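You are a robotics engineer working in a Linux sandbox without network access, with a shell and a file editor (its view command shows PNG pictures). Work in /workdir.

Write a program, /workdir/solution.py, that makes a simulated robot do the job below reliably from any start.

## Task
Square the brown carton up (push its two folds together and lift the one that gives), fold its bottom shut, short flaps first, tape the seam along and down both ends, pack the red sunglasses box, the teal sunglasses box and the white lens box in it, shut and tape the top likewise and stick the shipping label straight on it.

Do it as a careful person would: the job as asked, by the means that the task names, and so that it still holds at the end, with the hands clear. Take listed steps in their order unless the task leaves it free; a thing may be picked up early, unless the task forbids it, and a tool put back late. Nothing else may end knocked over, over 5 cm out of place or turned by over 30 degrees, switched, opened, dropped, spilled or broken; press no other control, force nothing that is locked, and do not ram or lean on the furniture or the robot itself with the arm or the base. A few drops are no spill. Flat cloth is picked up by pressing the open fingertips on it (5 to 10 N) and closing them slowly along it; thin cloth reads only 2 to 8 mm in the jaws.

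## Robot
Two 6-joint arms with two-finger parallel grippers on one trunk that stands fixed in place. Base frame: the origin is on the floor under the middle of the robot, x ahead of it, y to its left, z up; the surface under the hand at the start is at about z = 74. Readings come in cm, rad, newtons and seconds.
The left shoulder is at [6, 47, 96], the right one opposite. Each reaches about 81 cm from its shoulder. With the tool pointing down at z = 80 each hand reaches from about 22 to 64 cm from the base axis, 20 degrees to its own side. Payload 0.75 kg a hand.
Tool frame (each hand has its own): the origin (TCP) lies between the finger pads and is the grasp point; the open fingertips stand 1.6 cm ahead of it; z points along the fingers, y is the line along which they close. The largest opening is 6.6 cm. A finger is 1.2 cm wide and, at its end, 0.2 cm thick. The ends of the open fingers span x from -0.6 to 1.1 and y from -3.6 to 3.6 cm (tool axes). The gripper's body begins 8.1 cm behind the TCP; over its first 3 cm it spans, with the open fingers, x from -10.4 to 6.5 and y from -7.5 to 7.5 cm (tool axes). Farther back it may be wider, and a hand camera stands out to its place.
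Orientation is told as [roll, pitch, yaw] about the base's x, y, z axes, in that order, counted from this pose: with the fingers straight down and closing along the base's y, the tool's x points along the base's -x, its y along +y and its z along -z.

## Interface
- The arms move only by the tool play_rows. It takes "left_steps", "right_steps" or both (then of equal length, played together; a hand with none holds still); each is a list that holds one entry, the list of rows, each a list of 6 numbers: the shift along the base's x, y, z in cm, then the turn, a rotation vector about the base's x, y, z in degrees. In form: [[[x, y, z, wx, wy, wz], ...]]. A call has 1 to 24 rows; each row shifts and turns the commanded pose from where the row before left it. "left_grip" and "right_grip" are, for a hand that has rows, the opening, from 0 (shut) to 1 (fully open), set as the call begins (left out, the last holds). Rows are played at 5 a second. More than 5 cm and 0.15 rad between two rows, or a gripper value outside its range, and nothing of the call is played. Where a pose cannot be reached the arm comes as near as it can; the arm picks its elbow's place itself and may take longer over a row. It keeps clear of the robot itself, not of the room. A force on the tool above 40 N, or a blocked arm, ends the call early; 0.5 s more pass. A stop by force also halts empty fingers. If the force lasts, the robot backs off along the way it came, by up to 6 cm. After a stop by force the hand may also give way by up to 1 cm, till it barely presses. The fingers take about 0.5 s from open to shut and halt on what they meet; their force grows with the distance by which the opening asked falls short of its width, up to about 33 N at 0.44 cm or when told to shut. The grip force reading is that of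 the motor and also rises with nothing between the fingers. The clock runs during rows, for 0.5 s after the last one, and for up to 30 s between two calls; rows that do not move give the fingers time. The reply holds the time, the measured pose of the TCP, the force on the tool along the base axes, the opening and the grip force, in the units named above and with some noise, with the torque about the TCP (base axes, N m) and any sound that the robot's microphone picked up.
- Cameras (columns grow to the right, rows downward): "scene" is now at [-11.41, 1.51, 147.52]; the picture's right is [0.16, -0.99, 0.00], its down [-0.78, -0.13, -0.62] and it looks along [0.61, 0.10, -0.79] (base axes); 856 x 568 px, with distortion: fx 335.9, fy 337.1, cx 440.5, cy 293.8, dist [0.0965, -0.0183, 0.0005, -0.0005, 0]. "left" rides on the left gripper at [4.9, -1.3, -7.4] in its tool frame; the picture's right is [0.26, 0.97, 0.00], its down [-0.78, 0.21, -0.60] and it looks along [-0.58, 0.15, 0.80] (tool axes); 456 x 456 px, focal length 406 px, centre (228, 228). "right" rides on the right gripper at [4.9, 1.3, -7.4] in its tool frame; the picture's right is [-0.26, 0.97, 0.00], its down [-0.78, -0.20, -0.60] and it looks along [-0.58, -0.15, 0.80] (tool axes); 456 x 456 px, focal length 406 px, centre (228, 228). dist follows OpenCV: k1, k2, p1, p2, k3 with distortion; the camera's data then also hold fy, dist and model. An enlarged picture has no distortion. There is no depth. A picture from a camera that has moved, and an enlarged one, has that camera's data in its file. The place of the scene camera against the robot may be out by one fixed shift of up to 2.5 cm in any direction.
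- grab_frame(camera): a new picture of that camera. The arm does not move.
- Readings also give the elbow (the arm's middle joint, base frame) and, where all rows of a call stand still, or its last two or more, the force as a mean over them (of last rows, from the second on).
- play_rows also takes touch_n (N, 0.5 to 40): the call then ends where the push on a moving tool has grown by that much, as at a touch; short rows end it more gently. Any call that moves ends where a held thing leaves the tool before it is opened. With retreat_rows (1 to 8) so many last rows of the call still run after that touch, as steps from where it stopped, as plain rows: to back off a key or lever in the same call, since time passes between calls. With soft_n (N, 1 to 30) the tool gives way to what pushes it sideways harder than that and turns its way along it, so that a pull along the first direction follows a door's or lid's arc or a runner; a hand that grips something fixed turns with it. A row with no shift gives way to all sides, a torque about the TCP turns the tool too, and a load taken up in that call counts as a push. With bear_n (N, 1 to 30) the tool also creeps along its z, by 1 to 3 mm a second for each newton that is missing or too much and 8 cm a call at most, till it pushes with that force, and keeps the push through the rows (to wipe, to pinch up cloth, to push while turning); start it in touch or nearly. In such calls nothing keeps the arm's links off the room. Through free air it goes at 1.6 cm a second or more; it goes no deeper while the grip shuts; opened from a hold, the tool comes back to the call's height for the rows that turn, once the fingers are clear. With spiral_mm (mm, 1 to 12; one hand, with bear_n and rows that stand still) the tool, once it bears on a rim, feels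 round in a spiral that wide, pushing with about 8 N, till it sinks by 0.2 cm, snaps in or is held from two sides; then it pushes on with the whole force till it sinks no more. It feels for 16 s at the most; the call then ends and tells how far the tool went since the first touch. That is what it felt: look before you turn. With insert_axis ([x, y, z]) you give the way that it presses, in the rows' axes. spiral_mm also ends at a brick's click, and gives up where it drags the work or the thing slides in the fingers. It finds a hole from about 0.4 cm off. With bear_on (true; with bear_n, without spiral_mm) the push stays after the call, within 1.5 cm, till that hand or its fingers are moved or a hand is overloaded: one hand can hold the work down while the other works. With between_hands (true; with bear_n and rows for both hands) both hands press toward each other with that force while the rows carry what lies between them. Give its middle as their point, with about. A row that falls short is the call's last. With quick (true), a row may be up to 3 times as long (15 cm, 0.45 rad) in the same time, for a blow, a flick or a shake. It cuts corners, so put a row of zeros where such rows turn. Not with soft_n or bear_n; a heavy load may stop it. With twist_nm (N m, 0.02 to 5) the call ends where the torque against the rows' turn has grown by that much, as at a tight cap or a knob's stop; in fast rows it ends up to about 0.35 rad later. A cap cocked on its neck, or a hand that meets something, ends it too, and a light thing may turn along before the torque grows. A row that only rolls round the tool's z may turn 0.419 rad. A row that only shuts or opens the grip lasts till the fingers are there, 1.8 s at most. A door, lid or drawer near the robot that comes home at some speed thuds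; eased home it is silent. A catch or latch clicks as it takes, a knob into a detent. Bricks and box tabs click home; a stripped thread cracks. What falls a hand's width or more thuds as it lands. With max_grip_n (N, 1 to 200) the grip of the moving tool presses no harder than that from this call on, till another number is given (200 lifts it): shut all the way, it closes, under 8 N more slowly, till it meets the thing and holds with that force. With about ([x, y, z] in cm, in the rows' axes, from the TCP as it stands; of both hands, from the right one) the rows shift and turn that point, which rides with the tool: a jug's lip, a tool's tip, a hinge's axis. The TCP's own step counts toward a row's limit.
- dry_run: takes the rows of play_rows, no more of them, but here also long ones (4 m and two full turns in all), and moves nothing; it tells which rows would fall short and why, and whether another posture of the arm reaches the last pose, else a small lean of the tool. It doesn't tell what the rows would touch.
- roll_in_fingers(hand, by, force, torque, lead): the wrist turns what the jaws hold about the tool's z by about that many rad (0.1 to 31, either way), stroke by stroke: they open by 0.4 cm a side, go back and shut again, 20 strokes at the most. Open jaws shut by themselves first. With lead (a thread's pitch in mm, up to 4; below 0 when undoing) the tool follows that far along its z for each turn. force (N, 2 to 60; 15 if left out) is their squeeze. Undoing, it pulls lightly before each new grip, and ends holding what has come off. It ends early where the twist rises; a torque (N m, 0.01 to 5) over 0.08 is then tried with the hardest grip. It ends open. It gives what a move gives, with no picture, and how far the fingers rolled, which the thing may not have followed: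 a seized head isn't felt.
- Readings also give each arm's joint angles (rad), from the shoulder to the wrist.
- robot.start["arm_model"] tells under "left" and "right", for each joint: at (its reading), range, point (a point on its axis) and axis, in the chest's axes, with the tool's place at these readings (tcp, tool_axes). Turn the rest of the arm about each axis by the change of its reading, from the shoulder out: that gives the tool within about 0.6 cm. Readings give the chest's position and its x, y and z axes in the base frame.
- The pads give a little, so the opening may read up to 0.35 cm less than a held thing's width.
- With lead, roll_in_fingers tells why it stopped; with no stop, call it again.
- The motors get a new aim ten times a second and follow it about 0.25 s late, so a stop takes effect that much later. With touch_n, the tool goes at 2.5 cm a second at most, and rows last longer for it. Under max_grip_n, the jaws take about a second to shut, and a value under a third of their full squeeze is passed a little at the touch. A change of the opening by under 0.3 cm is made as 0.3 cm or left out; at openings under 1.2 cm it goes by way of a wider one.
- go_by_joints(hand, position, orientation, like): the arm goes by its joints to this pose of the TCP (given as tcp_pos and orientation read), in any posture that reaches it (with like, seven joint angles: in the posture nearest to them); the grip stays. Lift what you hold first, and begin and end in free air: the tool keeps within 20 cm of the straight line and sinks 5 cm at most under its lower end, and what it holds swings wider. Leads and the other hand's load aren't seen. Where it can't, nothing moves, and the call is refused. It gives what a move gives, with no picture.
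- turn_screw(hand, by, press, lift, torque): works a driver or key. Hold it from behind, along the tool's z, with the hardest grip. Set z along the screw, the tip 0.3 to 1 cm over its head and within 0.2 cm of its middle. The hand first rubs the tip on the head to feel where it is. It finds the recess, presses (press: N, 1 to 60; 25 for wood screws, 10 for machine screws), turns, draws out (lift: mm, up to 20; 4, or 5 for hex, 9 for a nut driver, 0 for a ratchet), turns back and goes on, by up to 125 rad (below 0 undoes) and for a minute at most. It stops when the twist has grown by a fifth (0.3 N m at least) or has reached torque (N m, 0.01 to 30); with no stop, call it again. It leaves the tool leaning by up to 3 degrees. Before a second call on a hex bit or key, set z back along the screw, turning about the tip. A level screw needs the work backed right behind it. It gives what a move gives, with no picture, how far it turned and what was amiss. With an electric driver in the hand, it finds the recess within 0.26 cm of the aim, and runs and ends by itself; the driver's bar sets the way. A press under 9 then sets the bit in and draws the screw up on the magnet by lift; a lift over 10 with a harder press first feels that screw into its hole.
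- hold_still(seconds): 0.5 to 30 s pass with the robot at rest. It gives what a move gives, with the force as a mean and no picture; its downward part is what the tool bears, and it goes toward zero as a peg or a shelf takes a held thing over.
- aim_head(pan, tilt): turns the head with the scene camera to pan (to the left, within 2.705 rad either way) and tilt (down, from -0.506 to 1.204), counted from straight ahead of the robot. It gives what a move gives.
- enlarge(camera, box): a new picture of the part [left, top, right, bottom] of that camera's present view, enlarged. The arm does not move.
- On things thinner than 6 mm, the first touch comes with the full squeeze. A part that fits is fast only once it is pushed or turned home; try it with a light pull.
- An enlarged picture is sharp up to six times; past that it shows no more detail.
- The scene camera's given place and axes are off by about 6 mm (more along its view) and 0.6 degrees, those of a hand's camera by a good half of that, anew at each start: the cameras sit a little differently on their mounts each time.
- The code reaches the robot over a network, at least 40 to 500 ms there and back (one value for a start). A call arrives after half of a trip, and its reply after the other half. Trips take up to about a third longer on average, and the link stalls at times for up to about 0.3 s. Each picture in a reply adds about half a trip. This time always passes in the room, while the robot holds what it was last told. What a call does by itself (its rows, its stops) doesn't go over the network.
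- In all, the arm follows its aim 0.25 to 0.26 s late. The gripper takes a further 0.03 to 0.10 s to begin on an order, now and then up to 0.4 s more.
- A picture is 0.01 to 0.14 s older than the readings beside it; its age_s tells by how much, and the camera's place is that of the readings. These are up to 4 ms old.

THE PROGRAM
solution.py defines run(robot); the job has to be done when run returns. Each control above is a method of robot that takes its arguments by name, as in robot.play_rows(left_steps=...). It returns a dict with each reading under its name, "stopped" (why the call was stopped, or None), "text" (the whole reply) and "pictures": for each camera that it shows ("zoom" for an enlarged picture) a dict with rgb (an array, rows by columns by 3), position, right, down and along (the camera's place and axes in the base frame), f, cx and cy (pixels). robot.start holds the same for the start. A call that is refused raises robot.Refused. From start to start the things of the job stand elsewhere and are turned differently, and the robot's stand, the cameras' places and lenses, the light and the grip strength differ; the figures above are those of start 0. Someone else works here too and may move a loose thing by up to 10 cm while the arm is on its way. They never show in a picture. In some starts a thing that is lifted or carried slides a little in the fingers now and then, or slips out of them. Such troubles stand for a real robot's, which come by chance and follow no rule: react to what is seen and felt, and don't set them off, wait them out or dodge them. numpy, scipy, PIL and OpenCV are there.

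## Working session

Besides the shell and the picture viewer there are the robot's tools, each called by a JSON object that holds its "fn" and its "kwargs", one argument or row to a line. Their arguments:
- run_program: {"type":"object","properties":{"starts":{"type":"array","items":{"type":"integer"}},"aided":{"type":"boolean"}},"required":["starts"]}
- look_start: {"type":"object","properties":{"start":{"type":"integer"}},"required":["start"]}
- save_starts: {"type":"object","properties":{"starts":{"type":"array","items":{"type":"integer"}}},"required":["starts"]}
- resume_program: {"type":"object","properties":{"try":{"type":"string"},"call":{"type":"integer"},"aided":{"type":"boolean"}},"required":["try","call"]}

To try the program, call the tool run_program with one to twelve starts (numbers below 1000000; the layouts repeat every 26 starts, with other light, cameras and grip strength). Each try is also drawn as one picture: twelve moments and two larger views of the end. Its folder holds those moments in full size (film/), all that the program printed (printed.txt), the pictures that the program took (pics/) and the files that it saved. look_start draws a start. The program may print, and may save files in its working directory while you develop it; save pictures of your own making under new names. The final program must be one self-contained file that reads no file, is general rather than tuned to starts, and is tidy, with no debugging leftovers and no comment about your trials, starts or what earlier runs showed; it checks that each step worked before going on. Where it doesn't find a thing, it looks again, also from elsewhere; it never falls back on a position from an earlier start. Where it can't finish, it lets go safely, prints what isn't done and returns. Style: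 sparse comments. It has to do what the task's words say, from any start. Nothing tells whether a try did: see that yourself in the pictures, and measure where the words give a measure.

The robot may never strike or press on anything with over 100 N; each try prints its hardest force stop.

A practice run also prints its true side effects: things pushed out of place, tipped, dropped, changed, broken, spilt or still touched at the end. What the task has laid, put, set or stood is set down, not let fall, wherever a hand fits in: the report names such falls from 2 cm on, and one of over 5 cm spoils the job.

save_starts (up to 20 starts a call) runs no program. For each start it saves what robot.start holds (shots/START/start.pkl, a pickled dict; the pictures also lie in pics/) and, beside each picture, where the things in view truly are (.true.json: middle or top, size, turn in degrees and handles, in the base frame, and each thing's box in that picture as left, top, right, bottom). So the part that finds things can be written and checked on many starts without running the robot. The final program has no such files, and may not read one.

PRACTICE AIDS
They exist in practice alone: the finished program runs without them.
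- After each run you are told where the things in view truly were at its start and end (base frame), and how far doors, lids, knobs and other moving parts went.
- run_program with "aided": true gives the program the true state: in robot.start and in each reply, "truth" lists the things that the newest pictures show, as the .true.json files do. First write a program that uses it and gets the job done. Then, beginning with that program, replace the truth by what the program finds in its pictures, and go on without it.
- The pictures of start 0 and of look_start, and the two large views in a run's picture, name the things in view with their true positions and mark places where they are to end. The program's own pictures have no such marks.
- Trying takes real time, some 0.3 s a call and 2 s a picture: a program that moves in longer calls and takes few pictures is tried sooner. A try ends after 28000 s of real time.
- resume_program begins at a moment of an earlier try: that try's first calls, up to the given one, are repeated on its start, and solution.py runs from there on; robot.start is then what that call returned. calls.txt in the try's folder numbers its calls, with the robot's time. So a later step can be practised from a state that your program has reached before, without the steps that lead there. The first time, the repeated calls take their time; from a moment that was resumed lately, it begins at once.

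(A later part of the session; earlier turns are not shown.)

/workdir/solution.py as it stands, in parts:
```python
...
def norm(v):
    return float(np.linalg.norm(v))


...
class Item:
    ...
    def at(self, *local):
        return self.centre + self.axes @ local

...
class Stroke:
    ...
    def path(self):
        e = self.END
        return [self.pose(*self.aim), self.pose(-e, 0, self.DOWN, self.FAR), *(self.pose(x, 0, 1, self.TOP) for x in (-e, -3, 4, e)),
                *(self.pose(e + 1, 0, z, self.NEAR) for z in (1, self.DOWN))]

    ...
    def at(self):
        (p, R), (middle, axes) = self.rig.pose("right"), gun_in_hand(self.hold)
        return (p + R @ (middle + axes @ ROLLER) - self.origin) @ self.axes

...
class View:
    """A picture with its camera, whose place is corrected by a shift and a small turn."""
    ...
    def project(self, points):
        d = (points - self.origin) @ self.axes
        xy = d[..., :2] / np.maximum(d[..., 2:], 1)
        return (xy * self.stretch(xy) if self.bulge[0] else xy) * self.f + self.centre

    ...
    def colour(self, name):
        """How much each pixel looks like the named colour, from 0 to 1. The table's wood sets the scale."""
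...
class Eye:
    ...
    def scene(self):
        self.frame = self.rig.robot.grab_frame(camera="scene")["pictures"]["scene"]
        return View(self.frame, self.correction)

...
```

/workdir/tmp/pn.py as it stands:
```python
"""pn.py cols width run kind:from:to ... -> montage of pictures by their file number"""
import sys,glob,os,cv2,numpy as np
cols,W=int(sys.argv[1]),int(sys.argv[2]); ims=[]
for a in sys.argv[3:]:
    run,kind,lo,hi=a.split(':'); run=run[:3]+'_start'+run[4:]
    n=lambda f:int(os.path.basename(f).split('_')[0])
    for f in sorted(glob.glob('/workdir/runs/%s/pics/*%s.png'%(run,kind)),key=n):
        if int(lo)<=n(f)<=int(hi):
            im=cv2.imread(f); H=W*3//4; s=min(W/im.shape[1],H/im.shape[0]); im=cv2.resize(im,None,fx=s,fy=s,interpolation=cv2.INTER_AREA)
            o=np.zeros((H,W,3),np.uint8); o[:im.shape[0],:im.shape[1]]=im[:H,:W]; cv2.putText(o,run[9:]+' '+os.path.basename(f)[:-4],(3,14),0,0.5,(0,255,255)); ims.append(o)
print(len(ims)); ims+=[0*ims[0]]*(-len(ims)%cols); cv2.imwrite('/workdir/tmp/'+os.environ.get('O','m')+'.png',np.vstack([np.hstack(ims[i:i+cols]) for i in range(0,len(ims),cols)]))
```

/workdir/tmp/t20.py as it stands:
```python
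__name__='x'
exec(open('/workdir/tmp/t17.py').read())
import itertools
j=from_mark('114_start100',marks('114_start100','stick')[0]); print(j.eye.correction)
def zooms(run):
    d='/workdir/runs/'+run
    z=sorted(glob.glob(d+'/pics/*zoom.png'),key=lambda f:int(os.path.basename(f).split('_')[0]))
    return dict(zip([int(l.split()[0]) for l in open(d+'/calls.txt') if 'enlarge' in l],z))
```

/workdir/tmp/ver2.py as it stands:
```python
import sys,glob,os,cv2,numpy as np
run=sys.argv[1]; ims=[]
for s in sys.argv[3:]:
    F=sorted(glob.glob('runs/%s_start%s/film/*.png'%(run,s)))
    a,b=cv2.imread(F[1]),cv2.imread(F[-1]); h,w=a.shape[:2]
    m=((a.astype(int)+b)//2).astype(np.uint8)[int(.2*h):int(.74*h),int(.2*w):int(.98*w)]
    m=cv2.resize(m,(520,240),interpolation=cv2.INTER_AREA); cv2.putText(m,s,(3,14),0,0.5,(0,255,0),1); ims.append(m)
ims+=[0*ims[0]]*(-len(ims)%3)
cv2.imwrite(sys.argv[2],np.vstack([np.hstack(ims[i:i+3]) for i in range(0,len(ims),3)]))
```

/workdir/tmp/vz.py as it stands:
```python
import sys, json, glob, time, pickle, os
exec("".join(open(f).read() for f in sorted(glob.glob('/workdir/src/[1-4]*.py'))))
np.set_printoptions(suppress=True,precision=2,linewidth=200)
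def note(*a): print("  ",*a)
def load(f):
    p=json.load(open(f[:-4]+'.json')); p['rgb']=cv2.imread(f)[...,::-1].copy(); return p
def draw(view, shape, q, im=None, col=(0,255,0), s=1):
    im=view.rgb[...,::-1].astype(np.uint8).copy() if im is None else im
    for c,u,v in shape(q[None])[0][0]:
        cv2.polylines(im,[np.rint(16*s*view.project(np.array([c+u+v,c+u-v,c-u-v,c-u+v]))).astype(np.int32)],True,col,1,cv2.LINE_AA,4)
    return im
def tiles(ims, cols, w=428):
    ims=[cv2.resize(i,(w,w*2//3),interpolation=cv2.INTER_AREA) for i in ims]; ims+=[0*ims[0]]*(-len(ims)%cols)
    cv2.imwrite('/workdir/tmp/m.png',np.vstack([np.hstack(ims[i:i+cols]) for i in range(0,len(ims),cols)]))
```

View /workdir/tmp/v1.png

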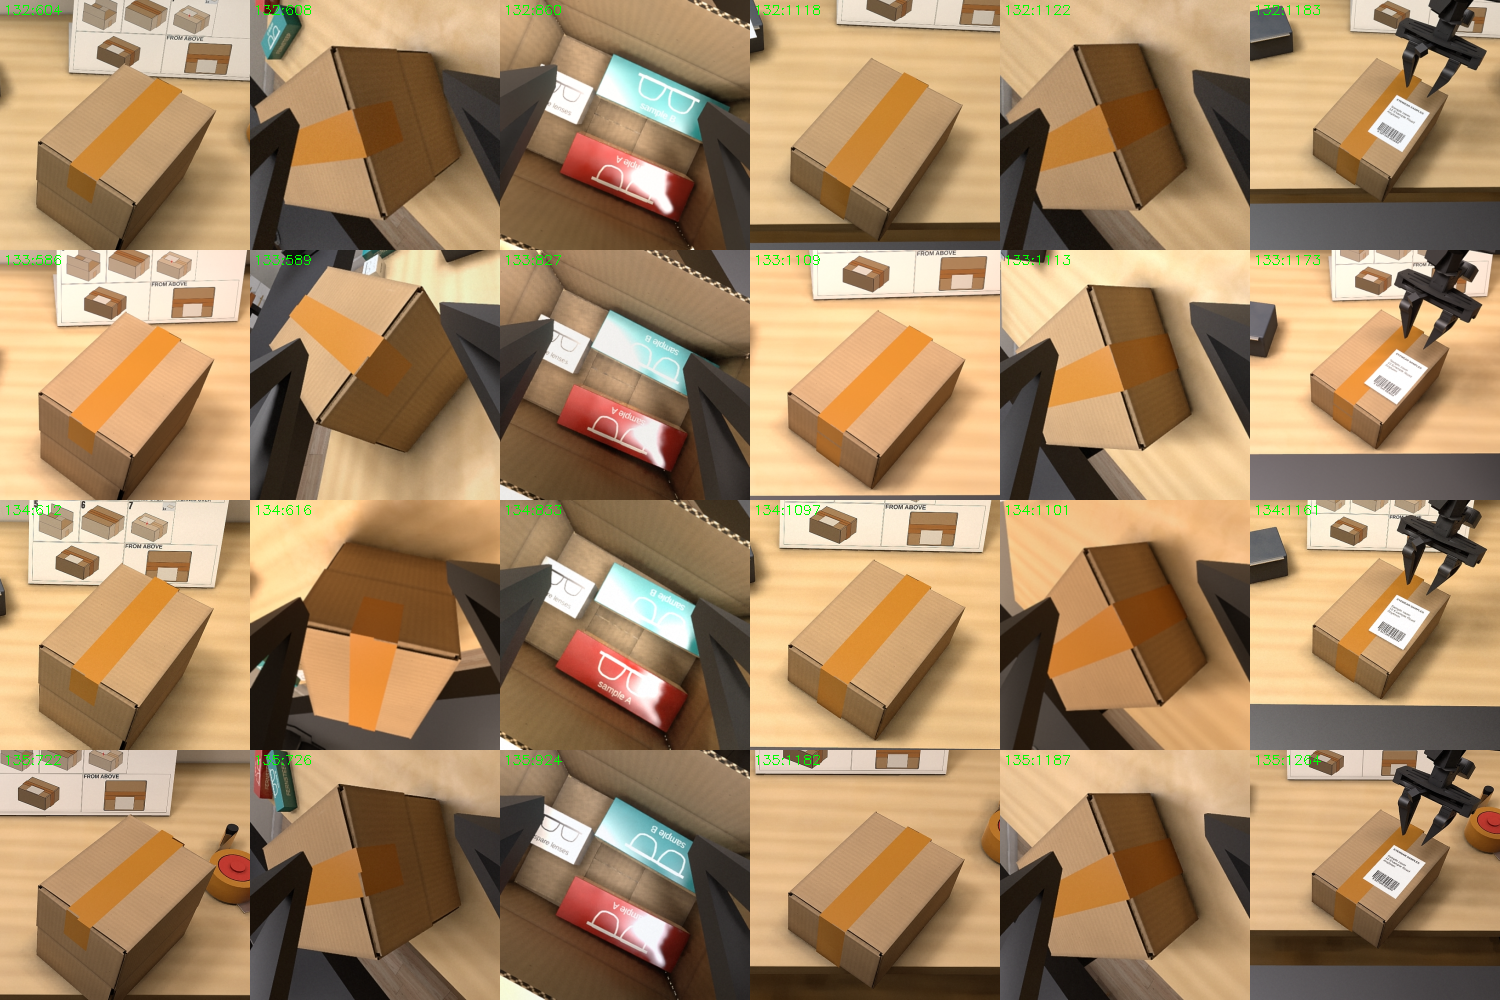

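View /workdir/tmp/v2.png

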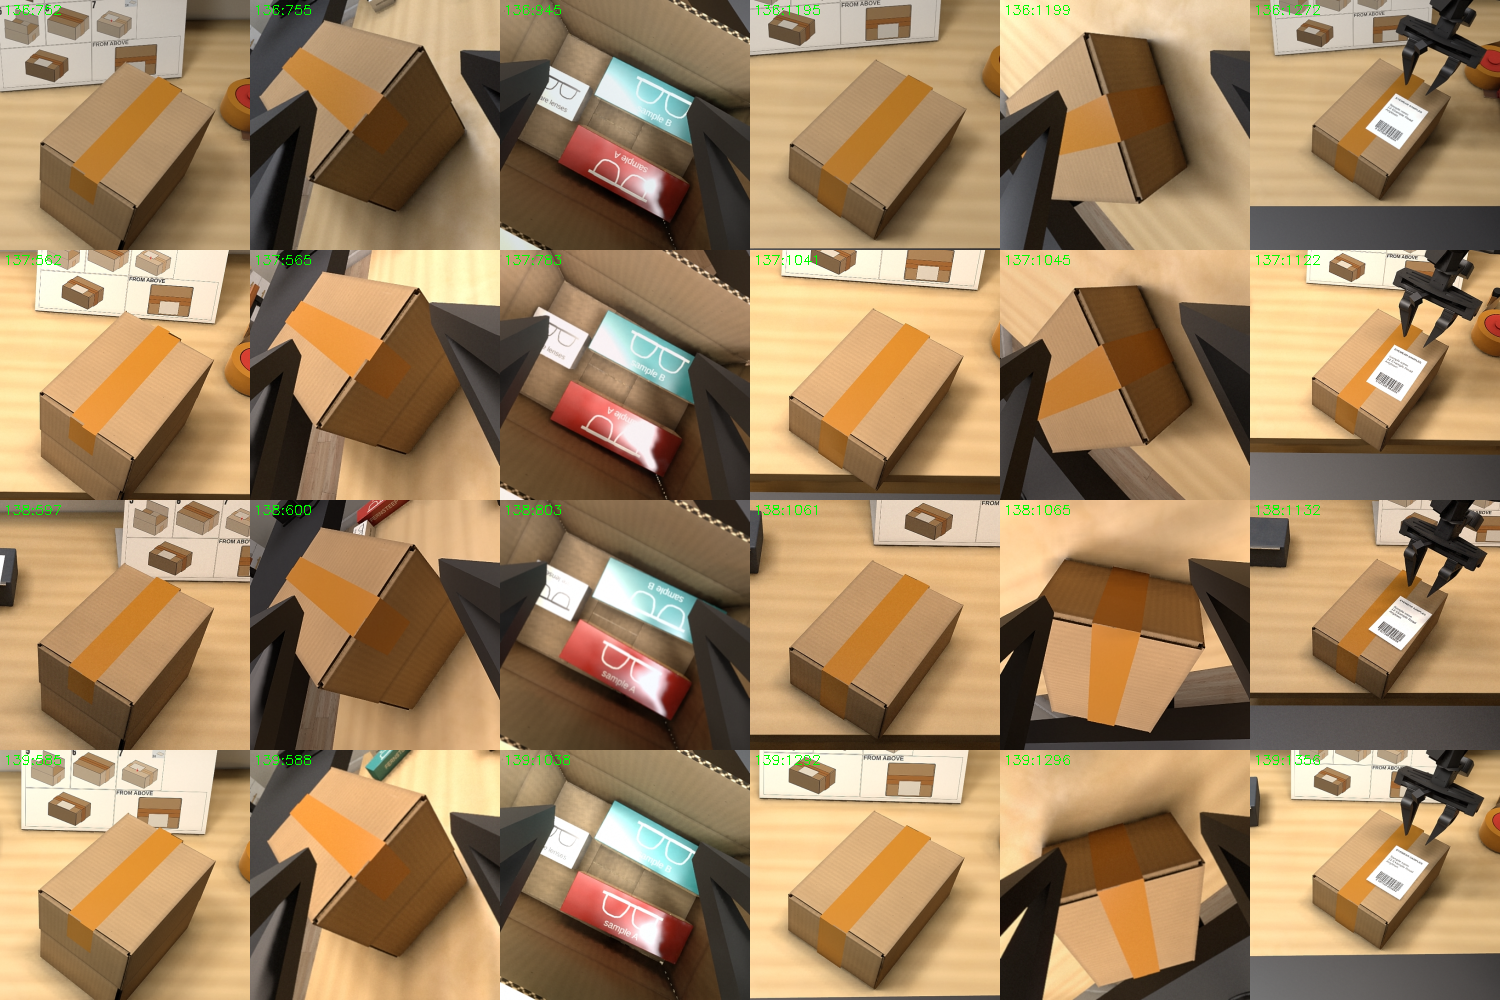

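View /workdir/tmp/v3.png

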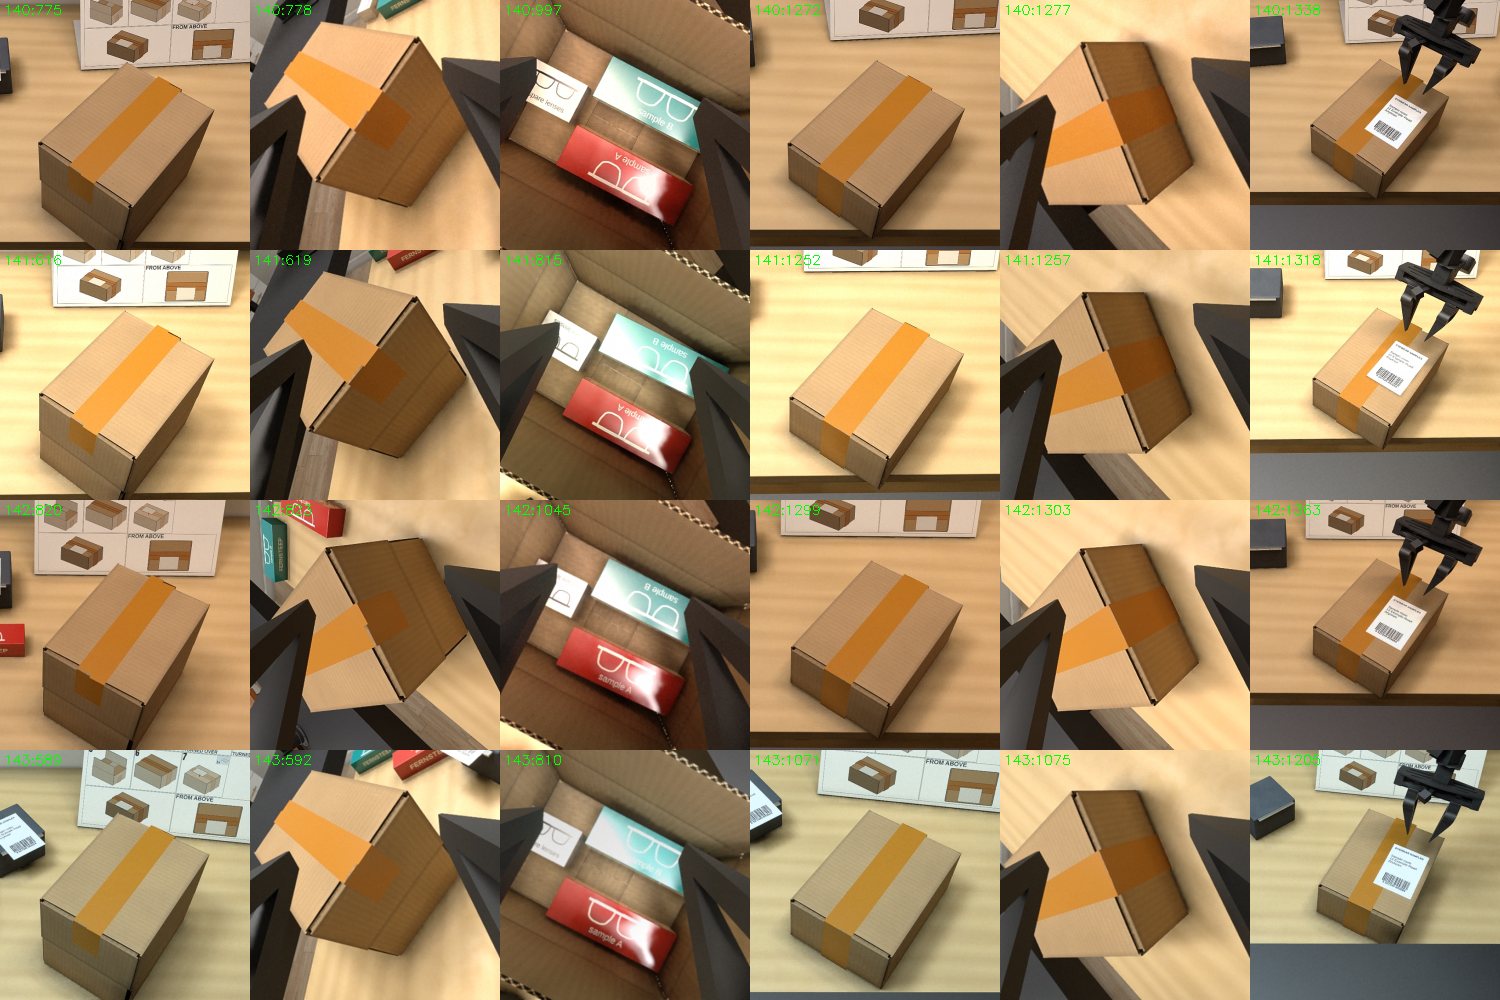

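```bash
cd /workdir && python3 tmp/ver2.py 126 tmp/v4.png 132 133 134 135 136 137 138 139 140 141 142 143; cat tmp/t31.py; for d in runs/126_start*; do echo "${d#runs/}: $(grep -ciE 'thud|force' $d/calls.txt) $(ls $d | tr '\n' ' ')"; done
```

```text
exec(open('/workdir/tmp/t20.py').read())
np.set_printoptions(precision=1)
ims=[]
for s in range(120,132):
    d='runs/121_start%d/pics/'%s
    S=sorted(glob.glob(d+'*scene.png'),key=lambda f:int(os.path.basename(f).split('_')[0]))
    out=[]
    S=[f for f in S if int(os.path.basename(f).split('_')[0])>60]
    for f in (S[0],S[-1]):
        v=View(load(f),j.eye.correction*0)
        xs,ys=np.arange(20,75,0.2),np.arange(-90,-30,0.2)
        P=np.stack(np.meshgrid(xs,ys,[78.5],indexing='ij'),-1)[:,:,0]
        red=v.at(v.colour('red'),P)>0.5; q=P[red][:,:2]
        w,e=np.linalg.eigh(np.cov(q.T)); a=e[:,1]*np.sign(e[0,1]); out.append(np.r_[q.mean(0),np.degrees(np.arctan2(a[1],a[0]))])
    print(s,out[0],out[1],'moved %.1f cm, turned %.0f'%(norm((out[1]-out[0])[:2]),out[1][2]-out[0][2]))
126_start132: 0 calls.txt film film.png pics printed.txt solution.py 
126_start133: 0 calls.txt film film.png pics printed.txt solution.py 
126_start134: 0 calls.txt film film.png pics printed.txt solution.py 
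126_start135: 0 calls.txt film film.png pics printed.txt solution.py 
126_start136: 0 calls.txt film film.png pics printed.txt solution.py 
126_start137: 0 calls.txt film film.png pics printed.txt solution.py 
126_start138: 0 calls.txt film film.png pics printed.txt solution.py 
126_start139: 0 calls.txt film film.png pics printed.txt solution.py 
126_start140: 0 calls.txt film film.png pics printed.txt solution.py 
126_start141: 0 calls.txt film film.png pics printed.txt solution.py 
126_start142: 0 calls.txt film film.png pics printed.txt solution.py 
126_start143: 0 calls.txt film film.png pics printed.txt solution.py 
```

View /workdir/tmp/v4.png

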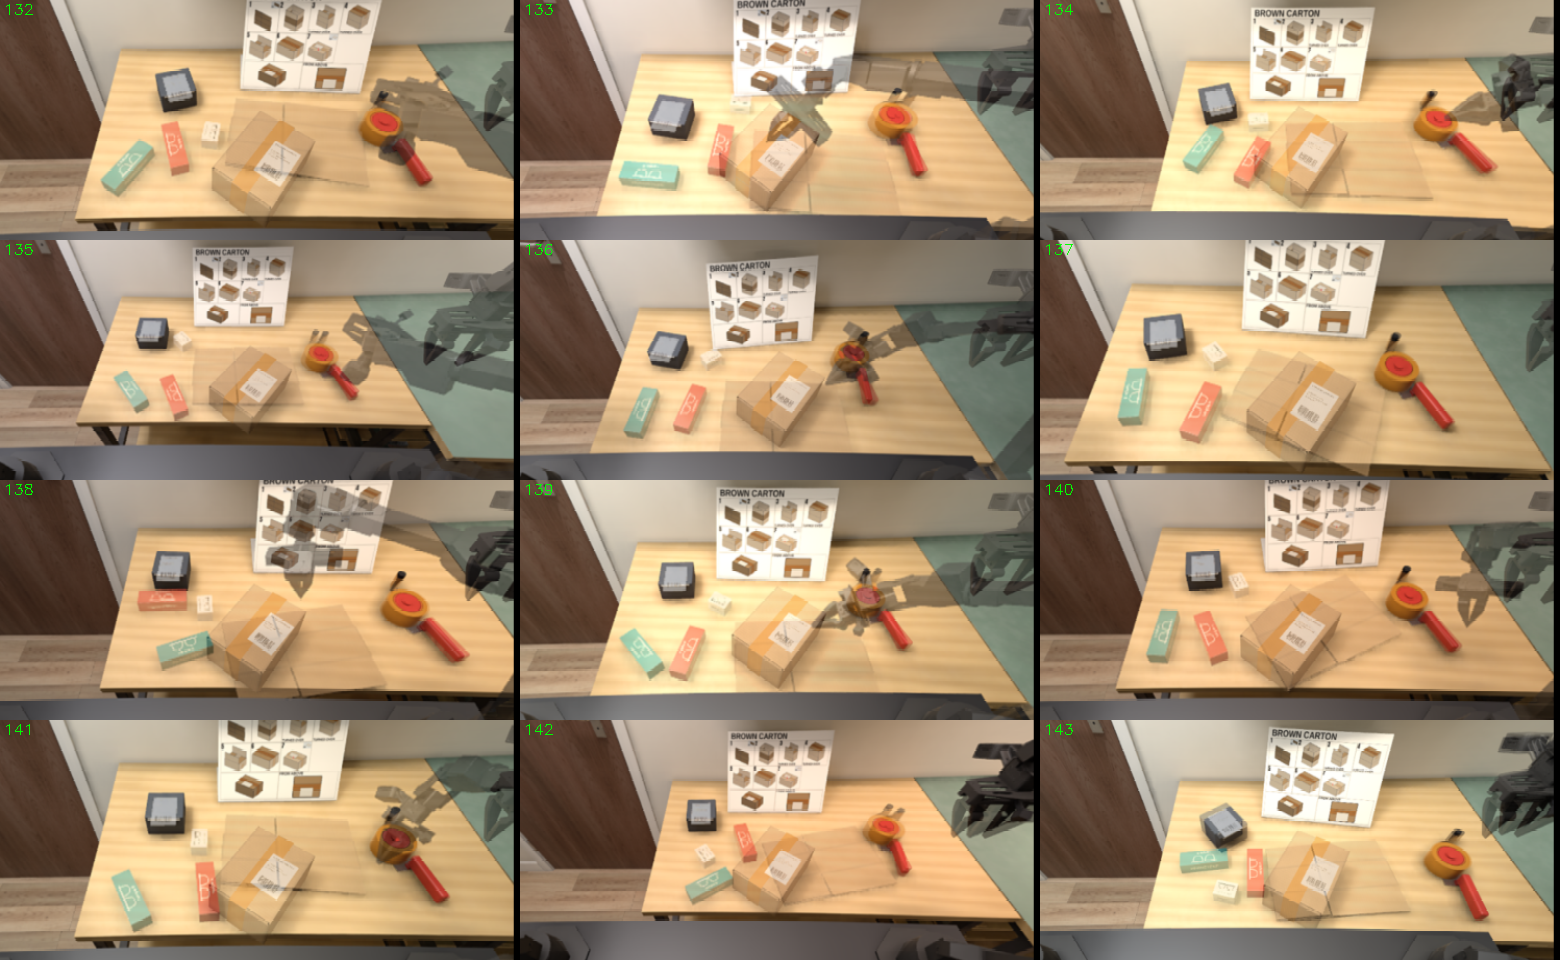

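```bash
cd /workdir && cat > tmp/t41.py <<'EOF'
exec(open('/workdir/tmp/vz.py').read())
np.set_printoptions(precision=1)
n=lambda f:int(os.path.basename(f).split('_')[0])
for s in range(132,144):
    S=[f for f in sorted(glob.glob('runs/126_start%d/pics/*scene.png'%s),key=n) if n(f)>60]
    out=[]
    for f in (S[0],S[-1]):
        v=View(load(f))
        xs,ys=np.arange(20,75,0.2),np.arange(-90,-30,0.2)
        P=np.stack(np.meshgrid(xs,ys,[78.5],indexing='ij'),-1)[:,:,0]
        q=P[v.at(v.colour('red'),P)>0.5][:,:2]
        w,e=np.linalg.eigh(np.cov(q.T)); a=e[:,1]*np.sign(e[0,1]); out.append(np.r_[q.mean(0),np.degrees(np.arctan2(a[1],a[0]))])
    print(s,out[0],out[1],'moved %.1f cm, turned %.0f'%(norm((out[1]-out[0])[:2]),out[1][2]-out[0][2]))
EOF
python3 tmp/t41.py; python3 tmp/pn.py 5 360 126.139:scene:690:1040; cmp solution.py /tmp/solution_126.py && echo unchanged
```

```text
132 [ 42.8 -54.9   7.2] [ 43.2 -54.8  10.9] moved 0.4 cm, turned 4
133 [ 45.4 -53.2  -6.1] [ 45.3 -52.2   3.6] moved 1.1 cm, turned 10
134 [ 44.2 -66.5  19.1] [ 44.6 -66.   13.7] moved 0.7 cm, turned -5
135 [ 48.9 -47.   12.1] [ 49.7 -46.2  20.6] moved 1.1 cm, turned 9
136 [ 48.1 -46.5   5.6] [ 49.1 -47.1  -4.2] moved 1.1 cm, turned -10
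137 [ 41.6 -45.8  20.7] [ 42.  -45.8  18.3] moved 0.4 cm, turned -2
138 [ 42.7 -63.2  16.3] [ 42.6 -62.2  14.1] moved 1.1 cm, turned -2
139 [ 47.1 -50.2   6.4] [ 46.5 -49.6  15.7] moved 0.9 cm, turned 9
140 [ 45.6 -53.7  17.2] [ 45.9 -53.2  14.7] moved 0.6 cm, turned -3
141 [ 43.6 -56.8  11.4] [ 44.  -56.7  11.1] moved 0.4 cm, turned -0
142 [ 51.6 -62.3  -9.7] [ 52.4 -61.6  -1.3] moved 1.0 cm, turned 8
143 [ 37.8 -65.   -4.5] [ 38.  -64.8  -3.2] moved 0.3 cm, turned 1
8
unchanged
```

```bash
cd /workdir && cat > tmp/t42.py <<'EOF'
exec(open('/workdir/tmp/vz.py').read())
n=lambda f:int(os.path.basename(f).split('_')[0])
S=[f for f in sorted(glob.glob('runs/126_start143/pics/*scene.png'),key=n) if n(f)>60]
ims=[]
for f in (S[0],S[-1]):
    v=View(load(f)); xs,ys=np.arange(72,44,-0.1),np.arange(23,-5,-0.1)
    P=np.stack(np.meshgrid(xs,ys,[81.5],indexing='ij'),-1)[:,:,0]
    uv=v.project(P).astype(np.float32)
    im=cv2.remap(v.rgb[...,::-1].astype(np.uint8),uv[...,0],uv[...,1],cv2.INTER_CUBIC)
    for k in range(0,280,50): cv2.line(im,(k,0),(k,279),(0,255,0)); cv2.line(im,(0,k),(279,k),(0,255,0))
    cv2.putText(im,'143:%d'%n(f),(3,14),0,0.5,(0,0,255)); ims.append(im)
for f in [f for f in sorted(glob.glob('runs/126_start139/pics/*scene.png'),key=n) if 690<=n(f)<=1040]:
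    im=cv2.imread(f)[160:440,200:480].copy(); cv2.putText(im,'139:%d'%n(f),(3,14),0,0.5,(0,0,255)); ims.append(im)
cv2.imwrite('tmp/m.png',np.vstack([np.hstack(ims[:5]),np.hstack(ims[5:10])]))
EOF
python3 tmp/t42.py; grep -nE "note\(|mark\(|\.show\(|open\(|pickle|TRUTH" solution.py | head; tail -8 solution.py
```

```text
        with suppress(Trouble, self.rig.robot.Refused):
            self.let_go()
        return self.undone + list(failed.values())


def run(robot):
    undone = Job(robot).work()
    print("Not done: " + "; ".join(undone) if undone else "The carton is packed, taped and labelled.")
```

View /workdir/tmp/m.png

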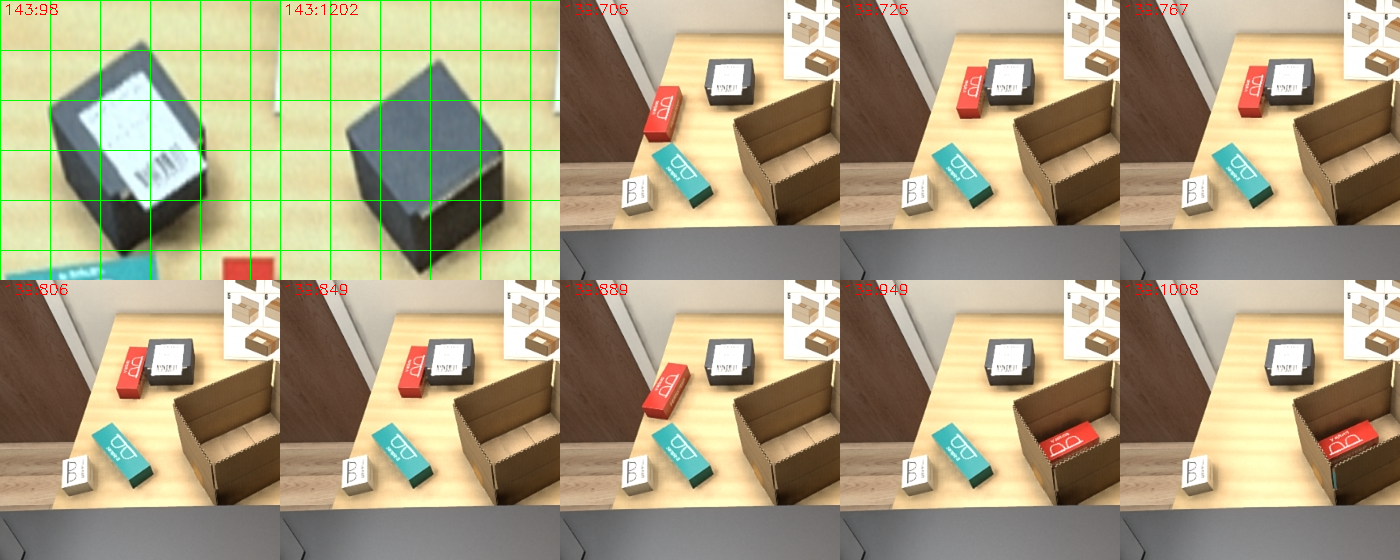

